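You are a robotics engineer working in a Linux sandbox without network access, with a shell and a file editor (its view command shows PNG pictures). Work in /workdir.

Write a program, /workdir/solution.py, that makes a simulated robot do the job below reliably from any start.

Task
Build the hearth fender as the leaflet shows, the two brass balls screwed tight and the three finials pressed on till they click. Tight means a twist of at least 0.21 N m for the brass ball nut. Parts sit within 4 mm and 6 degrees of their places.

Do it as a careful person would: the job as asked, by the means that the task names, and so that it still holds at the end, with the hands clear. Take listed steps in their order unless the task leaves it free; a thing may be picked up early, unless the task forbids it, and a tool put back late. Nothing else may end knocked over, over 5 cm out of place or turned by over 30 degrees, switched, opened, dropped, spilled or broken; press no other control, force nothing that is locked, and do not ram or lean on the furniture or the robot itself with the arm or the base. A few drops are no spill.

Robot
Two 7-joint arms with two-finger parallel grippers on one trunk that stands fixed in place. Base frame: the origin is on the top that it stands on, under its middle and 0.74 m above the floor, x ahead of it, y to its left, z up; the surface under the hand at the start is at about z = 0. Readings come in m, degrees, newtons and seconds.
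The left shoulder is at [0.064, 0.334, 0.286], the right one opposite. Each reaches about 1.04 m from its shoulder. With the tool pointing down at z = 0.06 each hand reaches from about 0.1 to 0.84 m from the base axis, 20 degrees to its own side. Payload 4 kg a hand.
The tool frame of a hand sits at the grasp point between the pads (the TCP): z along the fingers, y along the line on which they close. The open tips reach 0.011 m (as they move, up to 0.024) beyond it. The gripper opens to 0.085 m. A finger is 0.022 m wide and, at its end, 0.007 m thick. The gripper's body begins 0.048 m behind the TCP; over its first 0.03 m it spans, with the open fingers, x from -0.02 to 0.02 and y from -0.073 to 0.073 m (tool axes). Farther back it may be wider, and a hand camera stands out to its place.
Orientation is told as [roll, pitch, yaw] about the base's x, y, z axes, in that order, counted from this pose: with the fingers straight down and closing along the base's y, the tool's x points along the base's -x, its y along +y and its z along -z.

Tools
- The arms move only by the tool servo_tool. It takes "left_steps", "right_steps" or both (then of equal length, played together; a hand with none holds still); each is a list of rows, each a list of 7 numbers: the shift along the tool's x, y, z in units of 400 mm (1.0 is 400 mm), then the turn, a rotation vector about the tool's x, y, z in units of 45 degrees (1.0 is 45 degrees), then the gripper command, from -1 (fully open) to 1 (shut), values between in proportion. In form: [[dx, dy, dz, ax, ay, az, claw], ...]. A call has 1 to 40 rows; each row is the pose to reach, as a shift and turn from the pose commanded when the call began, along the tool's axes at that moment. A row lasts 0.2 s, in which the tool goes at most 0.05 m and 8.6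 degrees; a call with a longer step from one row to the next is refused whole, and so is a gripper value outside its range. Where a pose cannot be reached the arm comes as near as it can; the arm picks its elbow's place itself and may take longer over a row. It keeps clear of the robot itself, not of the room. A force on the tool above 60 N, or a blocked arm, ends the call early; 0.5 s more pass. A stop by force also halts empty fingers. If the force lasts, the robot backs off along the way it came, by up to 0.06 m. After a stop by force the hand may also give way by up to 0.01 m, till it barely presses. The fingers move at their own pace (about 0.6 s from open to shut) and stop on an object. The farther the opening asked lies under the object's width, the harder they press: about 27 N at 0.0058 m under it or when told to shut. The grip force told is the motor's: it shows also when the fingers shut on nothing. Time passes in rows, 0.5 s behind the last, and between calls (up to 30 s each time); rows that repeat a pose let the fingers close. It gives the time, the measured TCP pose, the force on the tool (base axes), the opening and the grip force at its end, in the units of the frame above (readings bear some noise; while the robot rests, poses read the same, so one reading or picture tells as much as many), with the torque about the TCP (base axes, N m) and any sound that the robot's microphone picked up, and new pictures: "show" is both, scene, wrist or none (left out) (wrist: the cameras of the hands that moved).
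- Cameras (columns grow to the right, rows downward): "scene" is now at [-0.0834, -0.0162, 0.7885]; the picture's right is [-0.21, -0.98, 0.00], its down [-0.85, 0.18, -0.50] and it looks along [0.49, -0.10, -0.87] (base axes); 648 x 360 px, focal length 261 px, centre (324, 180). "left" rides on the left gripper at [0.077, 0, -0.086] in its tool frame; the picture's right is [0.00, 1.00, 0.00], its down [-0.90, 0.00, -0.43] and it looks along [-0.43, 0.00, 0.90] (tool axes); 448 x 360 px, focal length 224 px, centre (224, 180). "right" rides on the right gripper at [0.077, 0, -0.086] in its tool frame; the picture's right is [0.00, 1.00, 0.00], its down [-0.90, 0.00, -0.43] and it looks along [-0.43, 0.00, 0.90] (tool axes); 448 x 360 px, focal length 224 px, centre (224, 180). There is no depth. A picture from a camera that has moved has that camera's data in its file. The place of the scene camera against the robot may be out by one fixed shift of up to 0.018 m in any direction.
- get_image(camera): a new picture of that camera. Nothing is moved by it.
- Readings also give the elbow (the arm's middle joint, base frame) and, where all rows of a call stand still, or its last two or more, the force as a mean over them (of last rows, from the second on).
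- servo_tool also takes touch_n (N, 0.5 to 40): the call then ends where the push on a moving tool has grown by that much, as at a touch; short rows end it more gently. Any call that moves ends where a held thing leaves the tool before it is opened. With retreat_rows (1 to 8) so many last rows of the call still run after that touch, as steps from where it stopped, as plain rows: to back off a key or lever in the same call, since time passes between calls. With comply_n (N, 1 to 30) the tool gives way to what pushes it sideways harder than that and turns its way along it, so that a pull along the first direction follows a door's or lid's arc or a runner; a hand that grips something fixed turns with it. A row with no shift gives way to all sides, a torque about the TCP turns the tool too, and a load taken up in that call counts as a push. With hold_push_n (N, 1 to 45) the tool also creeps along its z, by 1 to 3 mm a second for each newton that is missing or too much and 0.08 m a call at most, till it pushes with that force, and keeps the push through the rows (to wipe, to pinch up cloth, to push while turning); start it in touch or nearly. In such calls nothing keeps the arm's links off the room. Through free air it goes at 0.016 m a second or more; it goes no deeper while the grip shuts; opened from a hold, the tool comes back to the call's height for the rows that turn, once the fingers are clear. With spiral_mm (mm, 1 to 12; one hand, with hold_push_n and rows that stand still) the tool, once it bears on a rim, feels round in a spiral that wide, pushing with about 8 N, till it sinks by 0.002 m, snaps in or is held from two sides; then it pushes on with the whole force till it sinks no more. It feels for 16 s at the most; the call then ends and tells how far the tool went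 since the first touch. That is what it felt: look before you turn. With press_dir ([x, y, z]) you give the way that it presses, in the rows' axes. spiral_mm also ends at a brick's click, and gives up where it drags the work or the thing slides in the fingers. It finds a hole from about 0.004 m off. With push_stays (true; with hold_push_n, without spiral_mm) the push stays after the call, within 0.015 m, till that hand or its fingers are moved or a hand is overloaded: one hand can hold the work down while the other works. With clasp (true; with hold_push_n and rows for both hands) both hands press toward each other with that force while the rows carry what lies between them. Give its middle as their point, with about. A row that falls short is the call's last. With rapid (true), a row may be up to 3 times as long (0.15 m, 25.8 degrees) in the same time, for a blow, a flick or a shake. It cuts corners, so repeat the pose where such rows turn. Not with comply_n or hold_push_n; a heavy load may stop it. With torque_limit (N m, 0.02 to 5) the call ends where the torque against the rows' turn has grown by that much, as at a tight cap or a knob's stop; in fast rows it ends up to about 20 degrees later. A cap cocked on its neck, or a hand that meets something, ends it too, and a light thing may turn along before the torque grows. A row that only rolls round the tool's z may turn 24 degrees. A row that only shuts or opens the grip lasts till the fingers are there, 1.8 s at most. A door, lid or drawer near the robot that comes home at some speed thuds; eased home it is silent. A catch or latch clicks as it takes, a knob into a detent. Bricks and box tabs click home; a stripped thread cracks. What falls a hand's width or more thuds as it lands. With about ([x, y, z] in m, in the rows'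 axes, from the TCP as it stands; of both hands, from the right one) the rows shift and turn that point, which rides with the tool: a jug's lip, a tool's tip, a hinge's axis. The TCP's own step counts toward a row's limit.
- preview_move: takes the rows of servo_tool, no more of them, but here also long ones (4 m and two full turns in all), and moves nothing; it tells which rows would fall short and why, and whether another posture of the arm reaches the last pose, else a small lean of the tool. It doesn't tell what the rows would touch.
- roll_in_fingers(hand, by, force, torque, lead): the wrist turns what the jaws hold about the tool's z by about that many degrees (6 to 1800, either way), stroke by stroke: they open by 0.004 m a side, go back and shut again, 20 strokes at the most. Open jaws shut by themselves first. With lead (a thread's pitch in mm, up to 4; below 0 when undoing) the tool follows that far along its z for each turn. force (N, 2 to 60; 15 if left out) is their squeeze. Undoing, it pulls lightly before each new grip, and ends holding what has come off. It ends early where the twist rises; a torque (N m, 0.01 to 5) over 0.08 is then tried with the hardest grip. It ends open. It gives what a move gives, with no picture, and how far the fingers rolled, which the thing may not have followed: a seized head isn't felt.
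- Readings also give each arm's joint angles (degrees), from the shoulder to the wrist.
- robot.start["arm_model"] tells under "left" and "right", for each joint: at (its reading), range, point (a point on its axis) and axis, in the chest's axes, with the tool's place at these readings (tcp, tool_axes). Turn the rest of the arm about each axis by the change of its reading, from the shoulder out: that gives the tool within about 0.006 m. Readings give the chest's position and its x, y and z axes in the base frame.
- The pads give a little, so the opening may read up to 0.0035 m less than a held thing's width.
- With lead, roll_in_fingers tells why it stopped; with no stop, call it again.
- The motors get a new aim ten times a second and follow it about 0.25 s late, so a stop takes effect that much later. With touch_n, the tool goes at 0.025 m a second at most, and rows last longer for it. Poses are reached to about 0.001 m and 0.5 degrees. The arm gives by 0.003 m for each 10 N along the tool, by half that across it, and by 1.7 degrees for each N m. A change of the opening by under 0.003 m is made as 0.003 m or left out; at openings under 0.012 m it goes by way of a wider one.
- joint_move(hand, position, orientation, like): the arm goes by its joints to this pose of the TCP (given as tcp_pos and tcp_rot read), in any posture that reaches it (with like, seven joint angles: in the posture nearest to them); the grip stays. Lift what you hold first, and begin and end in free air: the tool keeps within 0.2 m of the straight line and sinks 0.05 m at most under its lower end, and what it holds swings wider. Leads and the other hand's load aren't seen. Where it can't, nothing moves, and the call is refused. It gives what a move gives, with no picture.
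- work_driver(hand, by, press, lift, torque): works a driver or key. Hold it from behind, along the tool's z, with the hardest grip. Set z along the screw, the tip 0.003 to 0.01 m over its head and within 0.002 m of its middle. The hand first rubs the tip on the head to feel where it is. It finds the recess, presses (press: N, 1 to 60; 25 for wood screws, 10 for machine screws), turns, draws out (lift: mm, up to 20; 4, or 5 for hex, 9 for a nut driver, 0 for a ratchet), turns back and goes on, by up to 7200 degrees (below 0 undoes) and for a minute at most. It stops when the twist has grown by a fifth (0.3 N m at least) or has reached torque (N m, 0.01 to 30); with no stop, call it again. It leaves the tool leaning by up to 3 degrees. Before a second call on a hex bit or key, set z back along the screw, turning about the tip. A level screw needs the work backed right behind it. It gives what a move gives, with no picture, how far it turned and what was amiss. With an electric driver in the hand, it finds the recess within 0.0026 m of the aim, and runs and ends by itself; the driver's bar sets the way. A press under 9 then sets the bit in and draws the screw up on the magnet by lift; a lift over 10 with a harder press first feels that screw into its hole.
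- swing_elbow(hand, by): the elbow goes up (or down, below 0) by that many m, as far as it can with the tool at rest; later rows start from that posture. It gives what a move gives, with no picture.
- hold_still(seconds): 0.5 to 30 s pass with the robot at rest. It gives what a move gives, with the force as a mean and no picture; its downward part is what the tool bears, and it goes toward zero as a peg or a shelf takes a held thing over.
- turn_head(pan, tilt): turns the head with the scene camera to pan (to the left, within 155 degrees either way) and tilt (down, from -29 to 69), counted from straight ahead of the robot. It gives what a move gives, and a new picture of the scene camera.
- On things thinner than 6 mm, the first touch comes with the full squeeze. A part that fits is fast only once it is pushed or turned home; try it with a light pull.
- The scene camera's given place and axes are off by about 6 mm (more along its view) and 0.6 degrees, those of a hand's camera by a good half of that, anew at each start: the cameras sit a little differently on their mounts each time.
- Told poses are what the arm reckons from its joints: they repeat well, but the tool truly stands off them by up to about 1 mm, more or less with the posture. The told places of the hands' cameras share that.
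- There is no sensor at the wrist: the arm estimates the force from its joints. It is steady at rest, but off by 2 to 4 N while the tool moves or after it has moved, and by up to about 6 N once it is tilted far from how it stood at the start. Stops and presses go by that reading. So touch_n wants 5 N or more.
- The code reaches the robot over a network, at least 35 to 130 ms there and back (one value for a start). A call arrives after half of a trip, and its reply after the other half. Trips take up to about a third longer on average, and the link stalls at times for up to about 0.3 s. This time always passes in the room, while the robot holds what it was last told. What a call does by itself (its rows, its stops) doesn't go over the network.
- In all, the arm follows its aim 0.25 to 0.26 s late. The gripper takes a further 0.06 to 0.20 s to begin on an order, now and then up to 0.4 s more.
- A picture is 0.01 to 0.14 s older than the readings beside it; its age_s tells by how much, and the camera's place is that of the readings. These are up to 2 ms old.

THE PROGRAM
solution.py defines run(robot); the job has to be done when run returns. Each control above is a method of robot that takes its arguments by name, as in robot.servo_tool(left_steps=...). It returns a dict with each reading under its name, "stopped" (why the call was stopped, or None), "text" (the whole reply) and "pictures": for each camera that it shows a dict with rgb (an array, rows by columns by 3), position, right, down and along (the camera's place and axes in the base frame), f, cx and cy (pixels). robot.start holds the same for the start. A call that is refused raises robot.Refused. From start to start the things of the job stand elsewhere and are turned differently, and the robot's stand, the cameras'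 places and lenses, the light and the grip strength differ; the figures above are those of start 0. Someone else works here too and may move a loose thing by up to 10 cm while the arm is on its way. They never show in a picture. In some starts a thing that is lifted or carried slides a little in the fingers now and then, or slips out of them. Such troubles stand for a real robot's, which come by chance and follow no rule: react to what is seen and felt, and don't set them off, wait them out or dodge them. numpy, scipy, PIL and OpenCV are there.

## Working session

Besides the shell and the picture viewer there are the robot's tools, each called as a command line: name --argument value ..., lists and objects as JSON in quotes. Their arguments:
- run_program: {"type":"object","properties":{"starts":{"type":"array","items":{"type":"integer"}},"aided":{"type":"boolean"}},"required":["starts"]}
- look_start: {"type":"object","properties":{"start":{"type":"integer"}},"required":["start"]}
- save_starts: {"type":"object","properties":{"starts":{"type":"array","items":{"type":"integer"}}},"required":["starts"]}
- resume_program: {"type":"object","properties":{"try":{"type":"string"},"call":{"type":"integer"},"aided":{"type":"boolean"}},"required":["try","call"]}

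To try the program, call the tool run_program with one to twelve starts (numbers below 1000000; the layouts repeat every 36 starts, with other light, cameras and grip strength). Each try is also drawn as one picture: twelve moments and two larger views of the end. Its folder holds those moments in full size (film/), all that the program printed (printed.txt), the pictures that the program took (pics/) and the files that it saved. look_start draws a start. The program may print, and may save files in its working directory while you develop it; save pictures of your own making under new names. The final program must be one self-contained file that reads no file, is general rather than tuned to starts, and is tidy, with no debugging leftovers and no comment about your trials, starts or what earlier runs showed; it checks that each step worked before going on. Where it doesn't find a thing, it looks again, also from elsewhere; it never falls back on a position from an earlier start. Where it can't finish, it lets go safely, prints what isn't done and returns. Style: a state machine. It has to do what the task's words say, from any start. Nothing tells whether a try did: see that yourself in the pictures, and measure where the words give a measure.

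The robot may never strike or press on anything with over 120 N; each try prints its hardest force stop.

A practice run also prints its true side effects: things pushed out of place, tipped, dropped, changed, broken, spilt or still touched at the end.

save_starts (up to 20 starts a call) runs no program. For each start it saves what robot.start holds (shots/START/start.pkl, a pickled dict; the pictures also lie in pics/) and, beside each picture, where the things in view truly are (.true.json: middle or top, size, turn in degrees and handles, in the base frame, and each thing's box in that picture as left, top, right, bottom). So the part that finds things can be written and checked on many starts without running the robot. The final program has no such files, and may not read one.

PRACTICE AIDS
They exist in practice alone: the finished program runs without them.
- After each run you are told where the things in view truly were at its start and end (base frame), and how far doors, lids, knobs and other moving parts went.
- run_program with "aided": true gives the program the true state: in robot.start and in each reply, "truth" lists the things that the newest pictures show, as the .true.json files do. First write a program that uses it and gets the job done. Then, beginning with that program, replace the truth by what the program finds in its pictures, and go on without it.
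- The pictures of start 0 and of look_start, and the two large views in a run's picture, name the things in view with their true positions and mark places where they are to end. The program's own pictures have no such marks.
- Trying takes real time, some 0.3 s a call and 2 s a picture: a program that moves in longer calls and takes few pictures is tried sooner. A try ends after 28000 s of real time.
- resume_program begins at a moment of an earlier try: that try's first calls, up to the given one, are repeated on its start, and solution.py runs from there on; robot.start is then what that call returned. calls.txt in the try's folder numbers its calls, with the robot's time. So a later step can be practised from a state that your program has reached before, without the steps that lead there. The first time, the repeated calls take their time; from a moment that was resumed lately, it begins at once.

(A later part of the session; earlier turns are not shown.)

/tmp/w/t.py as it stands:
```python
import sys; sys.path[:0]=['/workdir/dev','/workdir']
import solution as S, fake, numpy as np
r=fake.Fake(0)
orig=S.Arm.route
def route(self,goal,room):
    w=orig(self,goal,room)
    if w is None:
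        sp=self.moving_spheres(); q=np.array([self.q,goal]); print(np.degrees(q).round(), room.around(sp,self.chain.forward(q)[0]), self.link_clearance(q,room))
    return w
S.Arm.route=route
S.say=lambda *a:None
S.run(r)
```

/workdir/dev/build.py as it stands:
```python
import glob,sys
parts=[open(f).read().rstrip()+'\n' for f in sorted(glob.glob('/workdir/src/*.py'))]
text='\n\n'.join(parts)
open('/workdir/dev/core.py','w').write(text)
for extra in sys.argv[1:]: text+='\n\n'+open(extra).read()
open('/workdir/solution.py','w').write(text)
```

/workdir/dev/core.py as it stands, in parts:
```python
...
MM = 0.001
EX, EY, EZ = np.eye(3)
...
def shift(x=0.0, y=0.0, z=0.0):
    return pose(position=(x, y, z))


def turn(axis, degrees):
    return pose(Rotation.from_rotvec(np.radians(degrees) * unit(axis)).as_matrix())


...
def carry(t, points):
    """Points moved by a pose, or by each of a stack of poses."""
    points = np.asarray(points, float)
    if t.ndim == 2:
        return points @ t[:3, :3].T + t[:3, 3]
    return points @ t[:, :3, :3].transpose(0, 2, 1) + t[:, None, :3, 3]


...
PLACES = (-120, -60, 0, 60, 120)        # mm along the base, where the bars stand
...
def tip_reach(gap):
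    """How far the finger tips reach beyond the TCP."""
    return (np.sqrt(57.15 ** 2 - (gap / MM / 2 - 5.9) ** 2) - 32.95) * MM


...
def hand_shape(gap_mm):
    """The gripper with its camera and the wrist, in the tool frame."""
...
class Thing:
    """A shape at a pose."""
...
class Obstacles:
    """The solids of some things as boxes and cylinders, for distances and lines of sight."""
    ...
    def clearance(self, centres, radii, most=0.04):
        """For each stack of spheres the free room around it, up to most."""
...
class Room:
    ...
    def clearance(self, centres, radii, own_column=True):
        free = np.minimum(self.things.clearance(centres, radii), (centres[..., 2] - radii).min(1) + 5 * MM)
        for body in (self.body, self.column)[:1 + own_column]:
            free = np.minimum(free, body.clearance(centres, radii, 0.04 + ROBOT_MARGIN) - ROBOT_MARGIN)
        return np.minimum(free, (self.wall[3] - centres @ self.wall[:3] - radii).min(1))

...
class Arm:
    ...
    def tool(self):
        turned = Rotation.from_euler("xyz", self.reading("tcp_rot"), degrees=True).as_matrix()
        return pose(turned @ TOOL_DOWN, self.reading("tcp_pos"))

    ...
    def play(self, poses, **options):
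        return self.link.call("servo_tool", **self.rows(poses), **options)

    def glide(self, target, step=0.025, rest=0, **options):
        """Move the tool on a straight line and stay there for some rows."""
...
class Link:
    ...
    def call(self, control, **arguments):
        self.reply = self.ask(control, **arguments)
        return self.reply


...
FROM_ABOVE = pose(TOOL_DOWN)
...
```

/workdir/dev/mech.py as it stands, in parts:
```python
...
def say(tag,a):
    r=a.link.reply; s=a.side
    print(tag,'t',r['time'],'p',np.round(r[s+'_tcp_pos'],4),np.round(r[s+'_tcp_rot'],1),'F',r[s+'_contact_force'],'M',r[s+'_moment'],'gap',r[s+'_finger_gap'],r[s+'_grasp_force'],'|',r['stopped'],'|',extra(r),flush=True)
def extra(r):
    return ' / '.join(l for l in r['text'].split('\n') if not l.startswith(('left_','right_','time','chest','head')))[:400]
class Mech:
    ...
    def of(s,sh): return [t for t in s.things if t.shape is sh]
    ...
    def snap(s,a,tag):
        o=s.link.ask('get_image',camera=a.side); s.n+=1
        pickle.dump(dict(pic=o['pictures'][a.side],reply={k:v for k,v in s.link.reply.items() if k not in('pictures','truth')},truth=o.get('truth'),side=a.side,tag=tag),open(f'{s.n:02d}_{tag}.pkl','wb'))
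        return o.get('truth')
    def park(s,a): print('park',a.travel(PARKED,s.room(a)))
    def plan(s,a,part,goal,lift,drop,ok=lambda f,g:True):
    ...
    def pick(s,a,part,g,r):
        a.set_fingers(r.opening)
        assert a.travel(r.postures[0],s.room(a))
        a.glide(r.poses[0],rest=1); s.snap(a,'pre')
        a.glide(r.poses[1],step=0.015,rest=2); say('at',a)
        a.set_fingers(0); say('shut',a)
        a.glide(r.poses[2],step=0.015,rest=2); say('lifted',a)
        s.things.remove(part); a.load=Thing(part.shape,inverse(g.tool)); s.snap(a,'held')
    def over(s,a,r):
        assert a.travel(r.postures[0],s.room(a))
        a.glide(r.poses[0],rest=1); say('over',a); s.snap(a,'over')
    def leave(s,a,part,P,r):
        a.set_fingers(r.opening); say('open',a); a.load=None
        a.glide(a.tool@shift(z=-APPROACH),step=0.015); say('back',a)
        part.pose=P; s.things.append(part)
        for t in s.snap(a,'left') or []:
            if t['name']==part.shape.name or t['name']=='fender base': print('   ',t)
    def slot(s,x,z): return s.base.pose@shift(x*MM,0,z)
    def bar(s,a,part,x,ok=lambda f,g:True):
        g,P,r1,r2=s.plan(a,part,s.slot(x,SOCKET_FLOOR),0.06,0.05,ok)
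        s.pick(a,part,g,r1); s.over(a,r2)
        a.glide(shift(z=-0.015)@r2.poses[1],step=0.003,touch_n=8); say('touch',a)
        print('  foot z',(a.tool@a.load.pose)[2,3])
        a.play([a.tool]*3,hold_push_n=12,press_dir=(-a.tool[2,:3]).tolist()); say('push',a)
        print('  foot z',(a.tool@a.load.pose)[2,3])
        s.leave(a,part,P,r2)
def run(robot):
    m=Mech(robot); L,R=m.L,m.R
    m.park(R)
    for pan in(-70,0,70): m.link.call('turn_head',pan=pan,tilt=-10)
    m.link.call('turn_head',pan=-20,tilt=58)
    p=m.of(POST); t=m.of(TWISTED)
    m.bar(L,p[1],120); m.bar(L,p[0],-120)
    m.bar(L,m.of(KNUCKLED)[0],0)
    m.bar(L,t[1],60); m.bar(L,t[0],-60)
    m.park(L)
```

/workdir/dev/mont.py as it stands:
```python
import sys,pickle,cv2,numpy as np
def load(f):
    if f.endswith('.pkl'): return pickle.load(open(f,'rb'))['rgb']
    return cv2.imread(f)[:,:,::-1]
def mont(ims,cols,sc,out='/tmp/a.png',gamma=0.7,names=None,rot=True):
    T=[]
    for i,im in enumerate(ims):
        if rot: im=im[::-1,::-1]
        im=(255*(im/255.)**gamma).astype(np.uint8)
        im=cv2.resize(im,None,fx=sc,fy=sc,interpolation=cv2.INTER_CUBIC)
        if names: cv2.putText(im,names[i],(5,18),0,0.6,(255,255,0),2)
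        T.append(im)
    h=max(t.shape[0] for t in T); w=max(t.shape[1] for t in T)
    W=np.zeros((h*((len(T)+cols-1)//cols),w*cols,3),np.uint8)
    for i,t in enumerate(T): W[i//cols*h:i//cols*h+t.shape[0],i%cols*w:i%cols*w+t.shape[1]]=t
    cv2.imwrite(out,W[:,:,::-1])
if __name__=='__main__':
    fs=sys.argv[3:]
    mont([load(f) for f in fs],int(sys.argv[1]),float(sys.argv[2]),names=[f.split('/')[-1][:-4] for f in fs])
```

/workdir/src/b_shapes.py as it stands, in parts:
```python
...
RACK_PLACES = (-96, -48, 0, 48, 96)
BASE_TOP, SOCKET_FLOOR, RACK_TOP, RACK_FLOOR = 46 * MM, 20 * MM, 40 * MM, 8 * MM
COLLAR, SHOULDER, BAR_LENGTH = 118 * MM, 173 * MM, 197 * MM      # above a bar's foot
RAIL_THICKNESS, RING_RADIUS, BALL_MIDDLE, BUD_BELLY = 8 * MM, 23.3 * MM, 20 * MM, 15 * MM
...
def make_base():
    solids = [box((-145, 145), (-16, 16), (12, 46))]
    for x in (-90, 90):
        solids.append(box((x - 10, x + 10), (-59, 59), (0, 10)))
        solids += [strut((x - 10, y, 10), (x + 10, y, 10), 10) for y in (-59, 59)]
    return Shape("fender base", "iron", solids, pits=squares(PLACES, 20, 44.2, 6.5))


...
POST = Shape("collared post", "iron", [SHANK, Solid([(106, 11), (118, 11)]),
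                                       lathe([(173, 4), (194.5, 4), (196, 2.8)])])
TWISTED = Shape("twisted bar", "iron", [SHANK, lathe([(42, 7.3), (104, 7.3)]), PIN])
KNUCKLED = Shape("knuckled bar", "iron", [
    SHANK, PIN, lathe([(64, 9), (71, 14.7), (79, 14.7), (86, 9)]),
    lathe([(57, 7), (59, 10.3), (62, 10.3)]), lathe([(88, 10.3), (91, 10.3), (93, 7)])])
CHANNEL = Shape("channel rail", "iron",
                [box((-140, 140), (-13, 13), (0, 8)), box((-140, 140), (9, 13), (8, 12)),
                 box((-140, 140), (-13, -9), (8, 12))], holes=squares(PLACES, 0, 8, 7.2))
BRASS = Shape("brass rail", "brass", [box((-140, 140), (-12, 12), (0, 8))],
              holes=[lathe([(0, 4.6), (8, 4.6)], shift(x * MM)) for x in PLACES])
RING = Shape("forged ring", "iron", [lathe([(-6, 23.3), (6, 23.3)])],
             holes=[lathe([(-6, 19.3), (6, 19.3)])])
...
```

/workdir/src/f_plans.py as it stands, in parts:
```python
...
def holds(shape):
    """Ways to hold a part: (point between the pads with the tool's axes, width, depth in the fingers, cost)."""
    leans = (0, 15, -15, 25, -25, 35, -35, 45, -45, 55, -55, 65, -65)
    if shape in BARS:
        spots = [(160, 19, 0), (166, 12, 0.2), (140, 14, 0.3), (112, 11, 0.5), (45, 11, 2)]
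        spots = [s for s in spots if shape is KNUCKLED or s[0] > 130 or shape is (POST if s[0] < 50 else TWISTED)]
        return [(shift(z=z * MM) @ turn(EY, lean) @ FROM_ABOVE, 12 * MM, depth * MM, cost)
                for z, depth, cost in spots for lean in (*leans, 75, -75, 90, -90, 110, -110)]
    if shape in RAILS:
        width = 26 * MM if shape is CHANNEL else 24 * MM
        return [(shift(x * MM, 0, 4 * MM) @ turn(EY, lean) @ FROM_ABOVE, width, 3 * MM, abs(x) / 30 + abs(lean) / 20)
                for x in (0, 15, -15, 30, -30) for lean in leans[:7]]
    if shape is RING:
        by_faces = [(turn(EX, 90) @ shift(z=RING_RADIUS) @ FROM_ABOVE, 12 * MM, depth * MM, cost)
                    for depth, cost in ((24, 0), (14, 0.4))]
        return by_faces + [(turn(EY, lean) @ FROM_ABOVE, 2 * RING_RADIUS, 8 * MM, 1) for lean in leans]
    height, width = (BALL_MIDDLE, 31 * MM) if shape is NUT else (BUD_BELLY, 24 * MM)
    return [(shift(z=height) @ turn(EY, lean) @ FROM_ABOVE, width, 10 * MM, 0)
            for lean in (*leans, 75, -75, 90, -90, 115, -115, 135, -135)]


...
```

```bash
cd /workdir && cat > dev/short.sh <<'EOF'
sed -e 's/left joints allow[^]]*]//g; s/right joints allow[^]]*]//g; s/np.float64//g; s/; the commanded pose now lies on the row.s line, as far along as the tool got//g; s/the force on the tool changed by as much as was asked/TOUCH/g' "$@"
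EOF
sh dev/short.sh runs/011_start0/printed.txt | sed -n '1,48p' | grep -v "^back\|^open\|^at \|fender base" | cut -c1-210; python3 - <<'EOF'
import sys,glob,pickle; sys.path.insert(0,'/workdir/dev')
from mont import mont
fs=sorted(glob.glob('/workdir/runs/011_start0/*.pkl'))[4:16]
mont([pickle.load(open(f,'rb'))['pic']['rgb'] for f in fs],4,0.9,names=[f.split('/')[-1] for f in fs],rot=False)
EOF
```

```text
park True
plan collared post ((1.17), (15.0), (15.0), array([0.0013, 0.    , 0.165 ]), (0.019), 0.036000000000000004, 0.028)
shut t 29.3 p [0.2905 0.117  0.1735] [  0.  -15.1 112. ] F [0.1, 0.2, 1.5] M [-0.07, -0.03, 0.02] gap 0.012 26.3 | None | 
lifted t 31.0 p [0.2904 0.1167 0.2327] [  0.  -14.8 112. ] F [0.5, -1.0, -2.0] M [0.14, 0.09, -0.01] gap 0.012 26.7 | None | 
over t 40.2 p [ 0.3508 -0.2921  0.2351] [ -0.1 -15.   -0.9] F [-1.7, -0.3, -1.5] M [0.02, -0.29, 0.1] gap 0.012 26.9 | None | 
touch t 45.2 p [ 0.3506 -0.2921  0.1816] [ -0.2 -15.   -0.9] F [0.2, -1.3, -0.3] M [0.21, 0.02, 0.13] gap 0.012 27.1 | stopped in row 22 (left hand): TOUCH |  / stopped in row 22 (left hand): TOUCH
  foot z 0.01657821028872314
push t 46.4 p [ 0.3506 -0.2925  0.1816] [ -0.1 -15.3  -0.9] F [-0.4, -0.8, 6.8] M [0.29, 0.0, 0.12] gap 0.012 26.8 | None | 
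  foot z 0.016586813739306677
    {'name': 'collared post', 'centre': [0.272, 0.162, 0.106], 'size': [0.022, 0.022, 0.196], 'yaw': -68.0, 'tilt': 0, 'foot_top_z': [0.008, 0.204]}
    {'name': 'collared post', 'centre': [0.353, -0.291, 0.114], 'size': [0.022, 0.022, 0.196], 'yaw': 179.0, 'tilt': 0, 'foot_top_z': [0.016, 0.212]}
plan collared post ((0.66), (0.0), (0.0), array([0.    , 0.    , 0.1652]), (0.019), 0.036000000000000004, 0.028)
shut t 60.7 p [0.2711 0.162  0.1731] [  0.   -0.2 112.2] F [-1.1, -0.2, 0.5] M [0.05, -0.24, 0.1] gap 0.012 26.9 | None | 
lifted t 62.6 p [0.2725 0.1621 0.2336] [ 1.000e-01 -2.000e-01  1.122e+02] F [-0.2, 0.3, -2.8] M [0.11, 0.02, -0.08] gap 0.012 26.2 | None | 
over t 67.8 p [ 0.356  -0.0521  0.2356] [-0.3  0.2 89.1] F [-0.9, -0.5, -2.8] M [0.33, -0.11, 0.03] gap 0.012 27.2 | None | 
touch t 72.7 p [ 0.3562 -0.0516  0.1809] [ 0.3 -0.1 89.1] F [-1.3, -0.1, -2.1] M [0.18, -0.19, 0.0] gap 0.012 26.9 | stopped in row 21 (left hand): TOUCH |  / stopped in row 21 (left hand): TOUCH
  foot z 0.01570260361899925
push t 73.8 p [ 0.3568 -0.0522  0.1809] [ 0.1  0.2 89.1] F [-1.7, 1.5, 9.6] M [0.11, -0.02, -0.02] gap 0.012 26.8 | None | 
  foot z 0.015701345555789586
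    {'name': 'collared post', 'centre': [0.355, -0.052, 0.114], 'size': [0.022, 0.022, 0.196], 'yaw': -91.0, 'tilt': 0, 'foot_top_z': [0.016, 0.212]}
    {'name': 'collared post', 'centre': [0.353, -0.291, 0.114], 'size': [0.022, 0.022, 0.196], 'yaw': 179.0, 'tilt': 0, 'foot_top_z': [0.016, 0.212]}
plan knuckled bar ((4.0), (60.0), (35.0), array([-0.0158,  0.    ,  0.1631]), (0.0125568211896951), 0.036000000000000004, 0.028)
shut t 91.8 p [0.3227 0.3755 0.023 ] [ 0.3 59.9 86.1] F [-2.2, -0.1, -0.9] M [-0.04, -0.07, 0.66] gap 0.012 27.1 | None | 
lifted t 93.7 p [0.3235 0.3755 0.0831] [ 0.1 60.1 86.4] F [-2.0, -1.5, -4.3] M [-0.13, 0.03, 0.53] gap 0.012 26.7 | None | 
over t 102.4 p [ 0.3387 -0.1714  0.2332] [  0.2 -35.2  -1. ] F [-0.4, -1.9, -1.6] M [0.32, 0.01, 0.3] gap 0.012 26.8 | None | 
touch t 107.4 p [ 0.3389 -0.1713  0.1683] [  0.2 -35.   -1.5] F [-1.4, -2.4, -2.6] M [0.42, -0.23, 0.19] gap 0.012 26.4 | None | 
  foot z 0.005164313295493661
push t 108.5 p [ 0.3385 -0.1721  0.1521] [  0.2 -35.1  -1.5] F [-0.5, -1.4, -2.3] M [0.28, 0.06, 0.24] gap 0.012 27.1 | None | 
  foot z -0.011007828239960382
    {'name': 'knuckled bar', 'centre': [0.422, -0.171, 0.035], 'size': [0.03, 0.03, 0.197], 'yaw': -1.0, 'tilt': 72, 'foot_top_z': [-0.009, 0.08]}
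plan twisted bar ((0.68), (0.0), (0.0), array([0.    , 0.    , 0.1652]), (0.019), 0.036000000000000004, 0.028)
shut t 121.5 p [0.3081 0.0739 0.173 ] [-0.2  0.1 21.9] F [1.2, -0.1, -1.1] M [0.0, 0.0, -0.02] gap 0.012 26.8 | None | 
lifted t 123.2 p [0.3079 0.0721 0.2322] [ 0.4 -0.2 21.9] F [0.1, -1.6, -1.9] M [0.47, -0.05, 0.0] gap 0.012 27.3 | None | 
over t 134.5 p [ 0.3529 -0.232   0.2353] [ 0.2 -0.1 89. ] F [0.0, 0.9, -1.6] M [0.03, 0.02, 0.03] gap 0.012 27.2 | None | 
touch t 139.6 p [ 0.3536 -0.2333  0.181 ] [ 0.1  0.  89. ] F [-0.2, -0.2, -1.1] M [0.15, -0.02, 0.14] gap 0.012 26.5 | stopped in row 22 (left hand): TOUCH |  / stopped in row 22 (left hand): TOUCH
```

View /tmp/a.png

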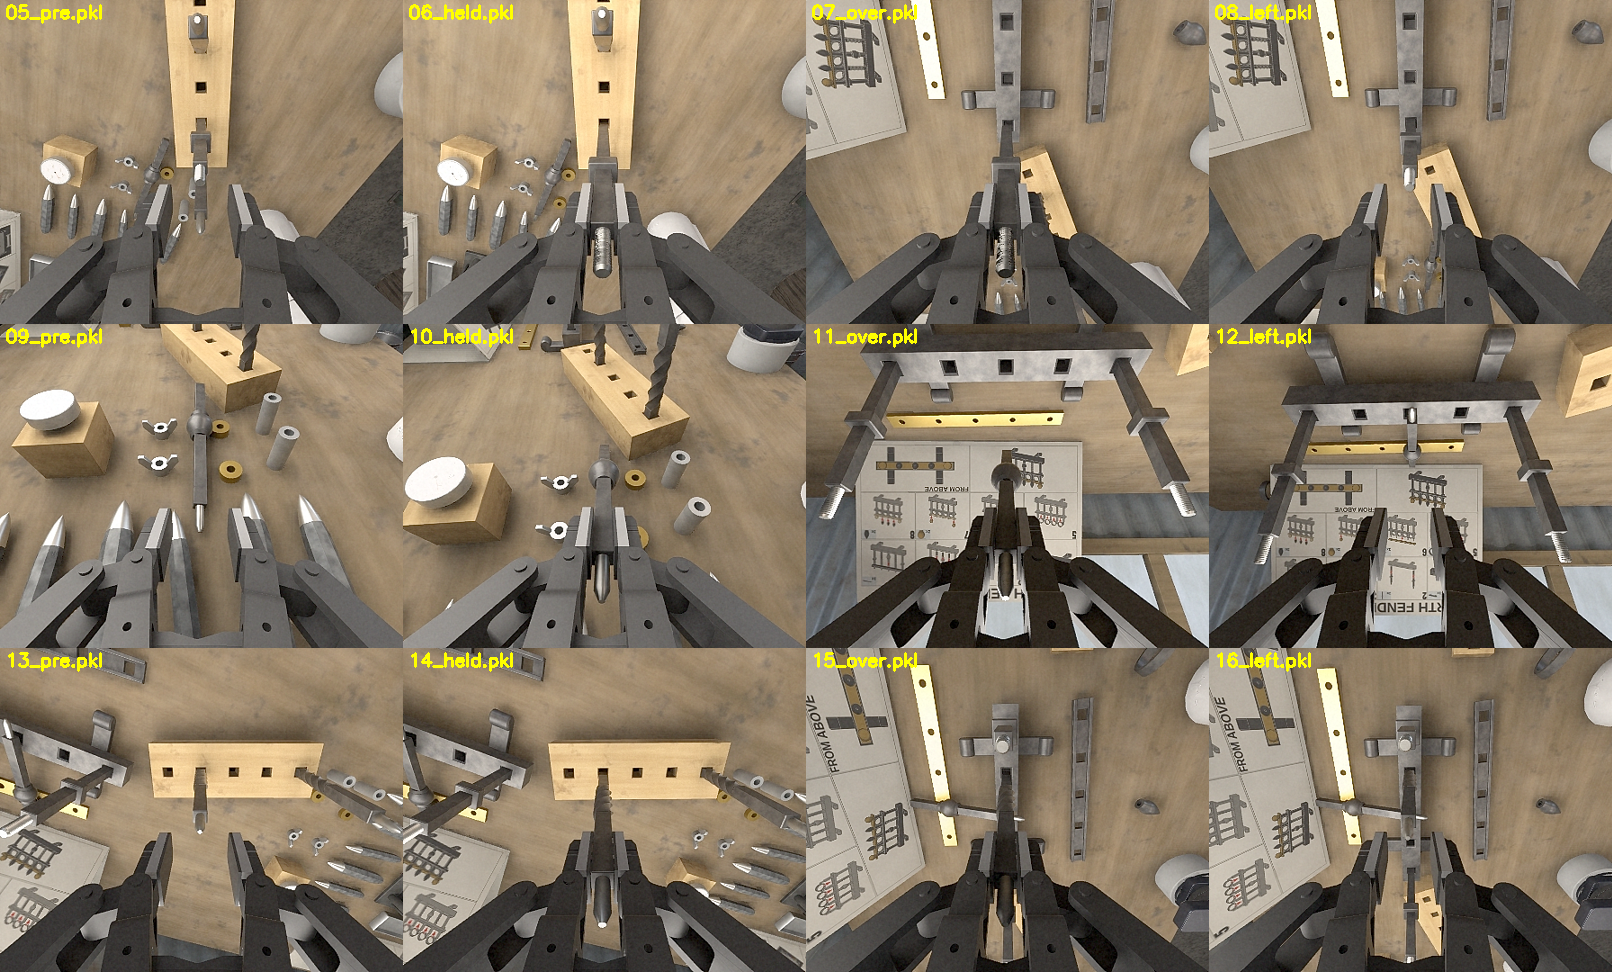

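```bash
cd /workdir && sed -i 's/= 46 \* MM, 20 \* MM, 40 \* MM, 8 \* MM/= 46 * MM, 16 * MM, 40 * MM, 8 * MM/; s/pits=squares(PLACES, 20, 44.2, 6.5)/pits=squares(PLACES, 16, 44.2, 6.5)/' src/b_shapes.py && python3 - <<'EOF'
p='/workdir/dev/mech.py'
s=open(p).read()
s=s[:s.index("def run(robot):")]
s=s.replace("""    def bar(s,a""","""    def z(s,a): print('  part z',(a.tool@a.load.pose)[2,3].round(4))
    def rail(s,a,part,z,x):
        g,P,r1,r2=s.plan(a,part,s.slot(0,z),0.05,0.235-z,lambda f,g:abs(abs(f[0,3])-x)<1e-4)
        s.pick(a,part,g,r1); s.over(a,r2)
        a.glide(shift(z=-0.004)@r2.poses[1],step=0.003,touch_n=8); say('touch',a); s.z(a)
        if (a.tool@a.load.pose)[2,3]>z+0.01:
            s.snap(a,'stuck')
            a.play([a.tool]*3,hold_push_n=10,spiral_mm=3,press_dir=(-a.tool[2,:3]).tolist()); say('spiral',a); s.z(a)
            a.glide(shift(z=z-0.004-(a.tool@a.load.pose)[2,3])@a.tool,step=0.003,touch_n=8); say('touch',a); s.z(a)
        s.leave(a,part,P,r2)
    def ring(s,a,part,x):
        g,P,r1,r2=s.plan(a,part,s.slot(x,SOCKET_FLOOR+COLLAR+RAIL_THICKNESS+RING_RADIUS)@turn(EX,90),0.05,0.085,lambda f,g:g.width<0.02)
        s.pick(a,part,g,r1); s.over(a,r2)
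        a.glide(shift(z=-0.004)@r2.poses[1],step=0.003,touch_n=8); say('touch',a); s.z(a)
        s.leave(a,part,P,r2)
    def bar(s,a""")
s+='''def run(robot):
    m=Mech(robot); L,R=m.L,m.R
    m.park(R); m.link.call('turn_head',pan=-20,tilt=58)
    p=m.of(POST); t=m.of(TWISTED)
    m.bar(L,p[1],120); m.bar(L,p[0],-120)
    m.bar(L,m.of(KNUCKLED)[0],0,lambda f,g:abs(f[2,3]-0.112)<1e-4)
    m.bar(L,t[1],60); m.bar(L,t[0],-60)
    m.park(L)
    m.rail(R,m.of(CHANNEL)[0],SOCKET_FLOOR+COLLAR,0.03)
    for part,x in zip(m.of(RING),(-90,-30,30,90)): m.ring(R,part,x)
    m.rail(R,m.of(BRASS)[0],SOCKET_FLOOR+SHOULDER,0)
    m.park(R)
'''
s=s.replace("""    print(tag,'t',r['time'],'p',np.round(r[s+'_tcp_pos'],4),np.round(r[s+'_tcp_rot'],1),'F',r[s+'_contact_force'],'M',r[s+'_moment'],'gap',r[s+'_finger_gap'],r[s+'_grasp_force'],'|',r['stopped'],'|',extra(r),flush=True)""",
"""    print(tag,r['time'],r[s+'_tcp_pos'],r[s+'_tcp_rot'],'F',r[s+'_contact_force'],'M',r[s+'_moment'],'gap',r[s+'_finger_gap'],r[s+'_grasp_force'],'|',extra(r),flush=True)""")
s=s.replace("('left_','right_','time','chest','head')","('left','right','time','chest','head')")
s=s.replace("print('   ',t)","print('   ',t['name'],t['centre'],t['yaw'],t['tilt'])").replace(" or t['name']=='fender base'","")
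open(p,'w').write(s)
EOF
python3 dev/build.py dev/mech.py; cd /tmp/w; time python3 t.py 2>&1 | grep -v "foot\|part z" | sh /workdir/dev/short.sh | head -30
cd /workdir; python3 - <<'EOF'
import sys,glob; sys.path.insert(0,'/workdir/dev')
from mont import mont,load
fs=sorted(glob.glob('/workdir/runs/011_start0/pics/*scene.png'))[1:4]
mont([load(f) for f in fs[::-1]],3,0.8,rot=False)
EOF
```

```text
park True
plan collared post ((1.17), (15.0), (15.0), array([0.0013, 0.    , 0.165 ]), (0.019), 0.036000000000000004, 0.028)
plan collared post ((0.66), (0.0), (0.0), array([0.    , 0.    , 0.1652]), (0.019), 0.036000000000000004, 0.028)
plan knuckled bar ((4.56), (60.0), (35.0), array([-0.0123,  0.    ,  0.1224]), (0.008648559015638897), 0.036000000000000004, 0.028)
plan twisted bar ((0.68), (0.0), (0.0), array([0.    , 0.    , 0.1652]), (0.019), 0.036000000000000004, 0.028)
plan twisted bar ((0.93), (0.0), (0.0), array([0.    , 0.    , 0.1652]), (0.019), 0.036000000000000004, 0.028)
park True
plan channel rail None
Traceback (most recent call last):
  File "/tmp/w/t.py", line 12, in <module>
    S.run(r)
    ~~~~~^^^
  File "/workdir/solution.py", line 796, in run
    m.rail(R,m.of(CHANNEL)[0],SOCKET_FLOOR+COLLAR,0.03)
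    ~~~~~~^^^^^^^^^^^^^^^^^^^^^^^^^^^^^^^^^^^^^^^^^^^^^
  File "/workdir/solution.py", line 767, in rail
    g,P,r1,r2=s.plan(a,part,s.slot(0,z),0.05,0.235-z,lambda f,g:abs(abs(f[0,3])-x)<1e-4)
              ~~~~~~^^^^^^^^^^^^^^^^^^^^^^^^^^^^^^^^^^^^^^^^^^^^^^^^^^^^^^^^^^^^^^^^^^^^
  File "/workdir/solution.py", line 746, in plan
    return best[1:]
           ~~~~^^^^
TypeError: 'NoneType' object is not subscriptable
real	0m3.164s
user	0m3.268s
sys	0m0.084s
```

View /tmp/a.png

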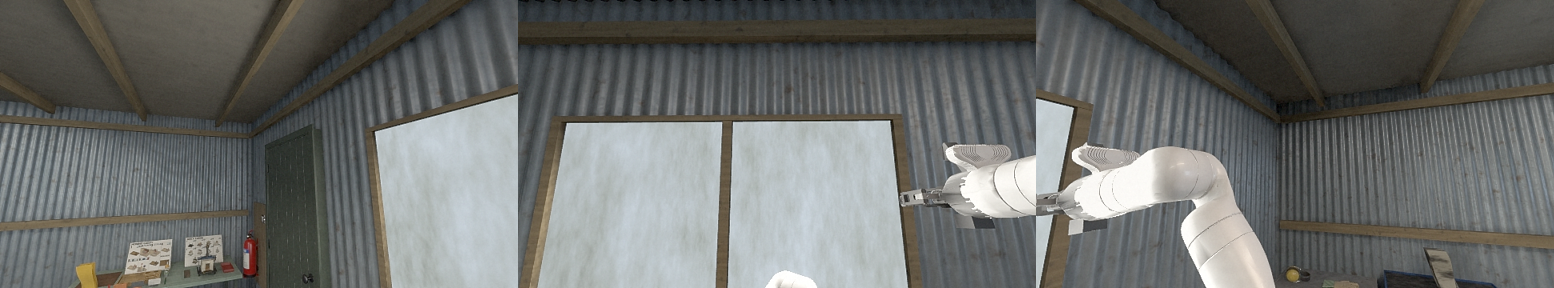

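```bash
cd /workdir && sed -i 's/shift(x \* MM, 0, 4 \* MM) @ turn(EY, lean) @ FROM_ABOVE, width, 3 \* MM/shift(x * MM, 0, 7 * MM) @ turn(EY, lean) @ FROM_ABOVE, width, 6 * MM/' src/f_plans.py; python3 dev/build.py dev/mech.py; cd /tmp/w; python3 t.py 2>&1 | grep -v "foot\|part z" | sh /workdir/dev/short.sh | tail -n +7 | head -30
```

```text
park True
plan channel rail None
Traceback (most recent call last):
  File "/tmp/w/t.py", line 12, in <module>
    S.run(r)
    ~~~~~^^^
  File "/workdir/solution.py", line 796, in run
    m.rail(R,m.of(CHANNEL)[0],SOCKET_FLOOR+COLLAR,0.03)
    ~~~~~~^^^^^^^^^^^^^^^^^^^^^^^^^^^^^^^^^^^^^^^^^^^^^
  File "/workdir/solution.py", line 767, in rail
    g,P,r1,r2=s.plan(a,part,s.slot(0,z),0.05,0.235-z,lambda f,g:abs(abs(f[0,3])-x)<1e-4)
              ~~~~~~^^^^^^^^^^^^^^^^^^^^^^^^^^^^^^^^^^^^^^^^^^^^^^^^^^^^^^^^^^^^^^^^^^^^
  File "/workdir/solution.py", line 746, in plan
    return best[1:]
           ~~~~^^^^
TypeError: 'NoneType' object is not subscriptable
```

```bash
cd /tmp/w; cat > t2.py <<'EOF'
import sys; sys.path[:0]=['/workdir/dev','/workdir']
from core import *
base=np.eye(4)
th=[Thing(s,shift(x*MM,0,SOCKET_FLOOR)) for s,x in zip((POST,TWISTED,KNUCKLED,TWISTED,POST),PLACES)]
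ob=Obstacles(th)
for gap in (34,42):
  sp=hand_shape(gap).spheres
  for x in (0,.03,-.03):
    tool=shift(x,0,0.134+0.0015+tip_reach(0.026))@FROM_ABOVE
    c=carry(tool,sp[:,:3]); f=np.array([ob.clearance(c[None,k:k+1],sp[k:k+1,3])[0] for k in range(len(sp))]); k=f.argmin(); print(gap,x,f[k].round(4),sp[k].round(4),len(sp))
EOF
python3 t2.py
```

```text
34 0 -0.0057 [ 0.     0.    -0.055  0.007] 280
34 0.03 0.0061 [ 0.013  0.    -0.055  0.007] 280
34 -0.03 0.0061 [-0.013  0.    -0.055  0.007] 280
42 0 -0.0057 [ 0.     0.    -0.055  0.007] 280
42 0.03 0.0061 [ 0.013  0.    -0.055  0.007] 280
42 -0.03 0.0061 [-0.013  0.    -0.055  0.007] 280
```

```bash
cd /workdir && python3 - <<'EOF'
p='/workdir/dev/mech.py'
s=open(p).read()
s=s.replace("        return best[1:]","        return best and best[1:]")
s=s.replace("""    m.park(L)
    m.rail(R,m.of(CHANNEL)[0],SOCKET_FLOOR+COLLAR,0.03)
    for part,x in zip(m.of(RING),(-90,-30,30,90)): m.ring(R,part,x)
""","""    m.rail(L,m.of(CHANNEL)[0],SOCKET_FLOOR+COLLAR,0.03)
    rings=m.of(RING)
    m.ring(L,rings[0],-90)
    m.park(L)
    for part,x in zip(rings[1:],(-30,30,90)): m.ring(R,part,x)
""")
open(p,'w').write(s)
EOF
python3 dev/build.py dev/mech.py; cd /tmp/w; python3 t.py 2>&1 | grep -v "foot\|part z" | sh /workdir/dev/short.sh | tail -n +7 | head -30
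```

```text
plan channel rail ((1.81), (0.0), (0.0), array([-0.03  ,  0.    ,  0.0253]), (0.005499999999999998), 0.05, 0.042)
plan forged ring ((1.83), (30.0), (0.0), array([-0.0117,  0.0204,  0.    ]), (0.024), 0.036000000000000004, 0.028)
park True
plan forged ring ((0.62), (0.0), (0.0), array([0.    , 0.0235, 0.    ]), (0.024), 0.036000000000000004, 0.028)
plan forged ring None
Traceback (most recent call last):
  File "/tmp/w/t.py", line 12, in <module>
    S.run(r)
    ~~~~~^^^
  File "/workdir/solution.py", line 799, in run
    for part,x in zip(rings[1:],(-30,30,90)): m.ring(R,part,x)
                                              ~~~~~~^^^^^^^^^^
  File "/workdir/solution.py", line 776, in ring
    g,P,r1,r2=s.plan(a,part,s.slot(x,SOCKET_FLOOR+COLLAR+RAIL_THICKNESS+RING_RADIUS)@turn(EX,90),0.05,0.085,lambda f,g:g.width<0.02)
    ^^^^^^^^^
TypeError: cannot unpack non-iterable NoneType object
```

```bash
cd /workdir && sed -i 's/for part,x in zip(rings\[1:\],(-30,30,90))/for part,x in zip(rings[1::2],(-30,30,90))/' dev/mech.py; python3 dev/build.py dev/mech.py; cd /tmp/w; python3 t.py 2>&1 | grep -v "foot\|part z" | sh /workdir/dev/short.sh | tail -n +9 | head -30
```

```text
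park True
plan forged ring ((0.62), (0.0), (0.0), array([0.    , 0.0235, 0.    ]), (0.024), 0.036000000000000004, 0.028)
plan forged ring ((0.3), (0.0), (0.0), array([0.    , 0.0235, 0.    ]), (0.024), 0.036000000000000004, 0.028)
plan brass rail ((0.68), (0.0), (0.0), array([0.    , 0.    , 0.0254]), (0.005500000000000001), 0.048, 0.04)
park True
```

run_program --starts '[0]' --aided true

```text
start 0: the program ran to its end; ended at 339 s after 180 calls; force stops 0; side effects: jig nut was pushed out of place; picture: runs/012_start0/film.png
truly, at the start (base frame, m): fender base middle [0.354, -0.172, 0.023], turned -91.0 degrees; collared post middle [0.272, 0.162, 0.106], turned -68.0 degrees; twisted bar middle [0.254, 0.207, 0.106], turned -68.0 degrees; knuckled bar middle [0.319, 0.31, 0.013], turned -32.0 degrees; twisted bar middle [0.308, 0.073, 0.106], turned -68.0 degrees; collared post middle [0.29, 0.118, 0.106], turned -68.0 degrees; channel rail middle [0.233, -0.183, 0.006], turned -84.0 degrees; brass rail middle [0.461, -0.224, 0.004], turned -90.0 degrees; forged ring middle [0.173, -0.366, 0.023], turned -121.0 degrees; forged ring middle [0.345, -0.652, 0.023], turned -22.0 degrees; forged ring middle [0.58, -0.498, 0.023], turned -2.0 degrees; forged ring middle [0.392, -0.513, 0.023], turned -112.0 degrees; bud finial middle [0.115, -0.156, 0.012], turned -26.0 degrees; bud finial middle [0.343, -0.474, 0.012], turned -44.0 degrees; brass ball nut middle [0.391, -0.551, 0.018], turned -96.0 degrees; ring block middle [0.27, -0.485, 0.008], turned -90.0 degrees
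truly, at the end (base frame, m): fender base middle [0.354, -0.172, 0.023], turned -91.0 degrees; collared post middle [0.355, -0.052, 0.114], turned -91.0 degrees; twisted bar middle [0.355, -0.112, 0.114], turned -91.0 degrees; knuckled bar middle [0.354, -0.172, 0.114], turned -1.0 degrees; twisted bar middle [0.353, -0.232, 0.114], turned -1.0 degrees; collared post middle [0.353, -0.292, 0.114], turned 179.0 degrees; channel rail middle [0.354, -0.172, 0.14], turned -91.0 degrees; brass rail middle [0.354, -0.171, 0.194], turned 89.0 degrees; forged ring middle [0.354, -0.081, 0.165], turned 89.0 degrees; forged ring middle [0.354, -0.143, 0.165], turned -91.0 degrees; forged ring middle [0.58, -0.498, 0.023], turned -2.0 degrees; forged ring middle [0.353, -0.202, 0.165], turned -91.0 degrees; bud finial middle [0.115, -0.156, 0.012], turned -26.0 degrees; bud finial middle [0.343, -0.474, 0.012], turned -44.0 degrees; brass ball nut middle [0.391, -0.551, 0.018], turned -97.0 degrees
23] -112.0 11
plan forged ring (np.float64(0.3), np.float64(0.0), np.float64(0.0), array([0.    , 0.0235, 0.    ]), np.float64(0.024), 0.036000000000000004, 0.028)
at 275.1 [0.3923, -0.5134, 0.0463] [0.0, -0.4, 68.4] F [1.8, 0.1, -0.1] M [0.09, 0.23, 0.0] gap 0.036 0.0 | 
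shut 276.4 [0.3923, -0.5135, 0.0464] [0.0, -0.4, 68.4] F [1.9, 0.0, 0.2] M [0.11, 0.28, 0.02] gap 0.0116 26.6 | 
lifted 278.2 [0.3919, -0.513, 0.096] [-0.3, 0.2, 67.9] F [1.6, 0.3, -1.4] M [0.0, 0.34, -0.05] gap 0.0116 26.7 | 
over 283.8 [0.3538, -0.2022, 0.2736] [0.0, -0.4, 89.3] F [1.9, 1.2, -0.8] M [-0.1, 0.36, 0.08] gap 0.0116 26.9 | 
touch 290.7 [0.3536, -0.2022, 0.1885] [-0.2, 0.0, 88.9] F [0.2, 1.2, 0.2] M [-0.15, 0.11, 0.16] gap 0.0116 26.9 | stopped in row 30 (right hand): the force on the tool changed by as much as was asked; the commanded pose now lies on the row's line, as far along as the tool got
  part z 0.165
open 291.8 [0.3536, -0.2022, 0.1885] [-0.2, 0.0, 88.9] F [-0.2, 1.1, -0.2] M [-0.14, 0.11, 0.16] gap 0.028 0.0 | 
back 293.4 [0.3527, -0.2014, 0.2589] [-0.2, 0.0, 88.9] F [1.8, -0.8, 0.1] M [0.4, 0.29, -0.07] gap 0.028 0.1 | 
    forged ring [0.354, -0.081, 0.165] 89.0 31
    forged ring [0.354, -0.143, 0.165] -91.0 0
    forged ring [0.58, -0.498, 0.023] -2.0 0
    forged ring [0.353, -0.203, 0.165] -91.0 11
plan brass rail (np.float64(0.7), np.float64(0.0), np.float64(0.0), array([0.    , 0.    , 0.0254]), np.float64(0.005500000000000001), 0.048, 0.04)
at 310.0 [0.4607, -0.224, 0.0254] [0.0, -0.1, -89.9] F [0.8, -0.7, 0.6] M [0.11, 0.04, -0.03] gap 0.048 0.1 | 
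shut 311.4 [0.4609, -0.224, 0.0256] [0.1, 0.0, -90.3] F [1.4, -0.1, 0.0] M [0.04, 0.02, 0.02] gap 0.0239 26.7 | 
lifted 313.1 [0.4605, -0.2238, 0.0751] [0.0, -0.1, -89.8] F [0.9, 1.3, -5.2] M [-0.09, 0.17, -0.02] gap 0.0239 26.7 | 
over 325.5 [0.3541, -0.172, 0.2605] [0.0, 0.0, 89.1] F [1.7, 2.2, -4.4] M [-0.02, 0.25, 0.03] gap 0.0239 26.7 | 
touch 329.7 [0.354, -0.1719, 0.2155] [0.0, -0.1, 89.0] F [1.0, 1.7, -3.4] M [-0.12, 0.15, -0.08] gap 0.0239 27.0 | stopped in row 17 (right hand): the force on the tool changed by as much as was asked; the commanded pose now lies on the row's line, as far along as the tool got
  part z 0.1901
open 330.9 [0.354, -0.1718, 0.2155] [0.0, -0.1, 89.1] F [0.9, 1.3, -0.7] M [-0.1, 0.14, -0.16] gap 0.0396 0.0 | 
back 332.4 [0.3543, -0.172, 0.2858] [-0.1, -0.1, 89.0] F [1.5, -0.2, -1.1] M [0.08, 0.13, -0.07] gap 0.0396 0.1 | 
    brass rail [0.354, -0.171, 0.194] 89.0 0
park True
```

```bash
cd /workdir; sh dev/short.sh runs/012_start0/printed.txt | awk '/plan knuckled/{p=1} /plan twisted/{p=0} /plan channel/{p=1} /plan forged/{n++; if(n>1)p=0} p' | grep -v "^back\|^open\|^at " | cut -c1-190;  python3 - <<'EOF'
import sys,glob,pickle; sys.path.insert(0,'/workdir/dev')
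from mont import mont
fs=sorted(glob.glob('/workdir/runs/012_start0/*.pkl'))
fs=fs[9:12]+fs[21:28]+fs[-2:]
mont([pickle.load(open(f,'rb'))['pic']['rgb'] for f in fs],4,0.9,names=[f.split('/')[-1] for f in fs],rot=False)
EOF
```

```text
plan knuckled bar ((4.55), (60.0), (35.0), array([-0.0123,  0.    ,  0.1224]), (0.008648559015638897), 0.036000000000000004, 0.028)
shut 84.0 [0.3199, 0.3351, 0.0231] [0.6, 60.1, 87.0] F [-1.2, -0.4, -2.3] M [-0.47, 0.11, 0.44] gap 0.012 27.7 | 
lifted 85.9 [0.3201, 0.3343, 0.0829] [-0.3, 59.9, 85.7] F [-2.2, 0.6, -4.5] M [-0.18, 0.01, 0.52] gap 0.012 26.9 | 
over 97.2 [0.3409, -0.1723, 0.1885] [0.1, -35.0, -1.1] F [-0.7, -2.9, -2.6] M [0.35, 0.02, 0.44] gap 0.012 26.5 | 
touch 101.8 [0.3418, -0.1723, 0.1378] [0.1, -35.0, -1.0] F [0.3, -1.4, -1.3] M [0.24, 0.0, 0.35] gap 0.012 27.0 | stopped in row 20 (left hand): TOUCH
  foot z 0.01539728172053921
push 103.0 [0.3421, -0.1727, 0.1376] [-0.2, -35.2, -0.7] F [-0.9, 0.4, 10.7] M [0.63, 0.01, 0.48] gap 0.012 26.7 | 
  foot z 0.015241209659200158
    knuckled bar [0.354, -0.172, 0.114] -1.0 0
plan channel rail ((1.81), (0.0), (0.0), array([-0.03  ,  0.    ,  0.0253]), (0.005499999999999998), 0.05, 0.042)
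shut 177.5 [0.23, -0.1526, 0.0256] [0.1, 0.0, 96.2] F [0.7, -1.3, 0.8] M [0.43, 0.05, 0.06] gap 0.026 26.6 | 
lifted 179.3 [0.2296, -0.1532, 0.0752] [0.2, -0.2, 96.2] F [-0.1, -1.9, -5.6] M [0.52, 0.1, 0.02] gap 0.026 26.9 | 
over 183.9 [0.3543, -0.1416, 0.2606] [0.1, -0.2, 88.9] F [0.1, -0.2, -5.3] M [0.3, 0.02, 0.15] gap 0.026 27.0 | 
touch 192.2 [0.3545, -0.1426, 0.1601] [-0.2, 0.1, 88.6] F [-0.4, -0.3, -1.6] M [0.36, 0.02, 0.13] gap 0.026 27.0 | stopped in row 36 (left hand): TOUCH
  part z 0.1349
    channel rail [0.354, -0.172, 0.14] -91.0 0
plan forged ring ((1.83), (30.0), (0.0), array([-0.0117,  0.0204,  0.    ]), (0.024), 0.036000000000000004, 0.028)
shut 210.6 [0.1784, -0.3556, 0.0437] [0.0, -30.0, -121.2] F [-3.0, -0.2, 0.2] M [0.18, -0.18, 0.27] gap 0.012 26.6 | 
lifted 212.4 [0.1796, -0.3561, 0.0934] [0.0, -29.9, -121.2] F [-1.0, -0.8, -2.1] M [-0.06, 0.09, 0.19] gap 0.012 26.4 | 
over 222.5 [0.355, -0.082, 0.2747] [0.1, 0.1, 88.7] F [0.3, -0.9, -1.0] M [0.19, 0.06, -0.07] gap 0.012 27.1 | 
touch 229.4 [0.3565, -0.0823, 0.1887] [-0.3, 0.2, 89.2] F [0.0, 0.6, 1.1] M [-0.05, 0.18, -0.09] gap 0.0116 26.7 | stopped in row 30 (left hand): TOUCH
  part z 0.1652
    forged ring [0.354, -0.081, 0.165] 89.0 31
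    forged ring [0.345, -0.652, 0.023] -22.0 0
    forged ring [0.58, -0.498, 0.023] -2.0 0
    forged ring [0.392, -0.513, 0.023] -112.0 11
park True
```

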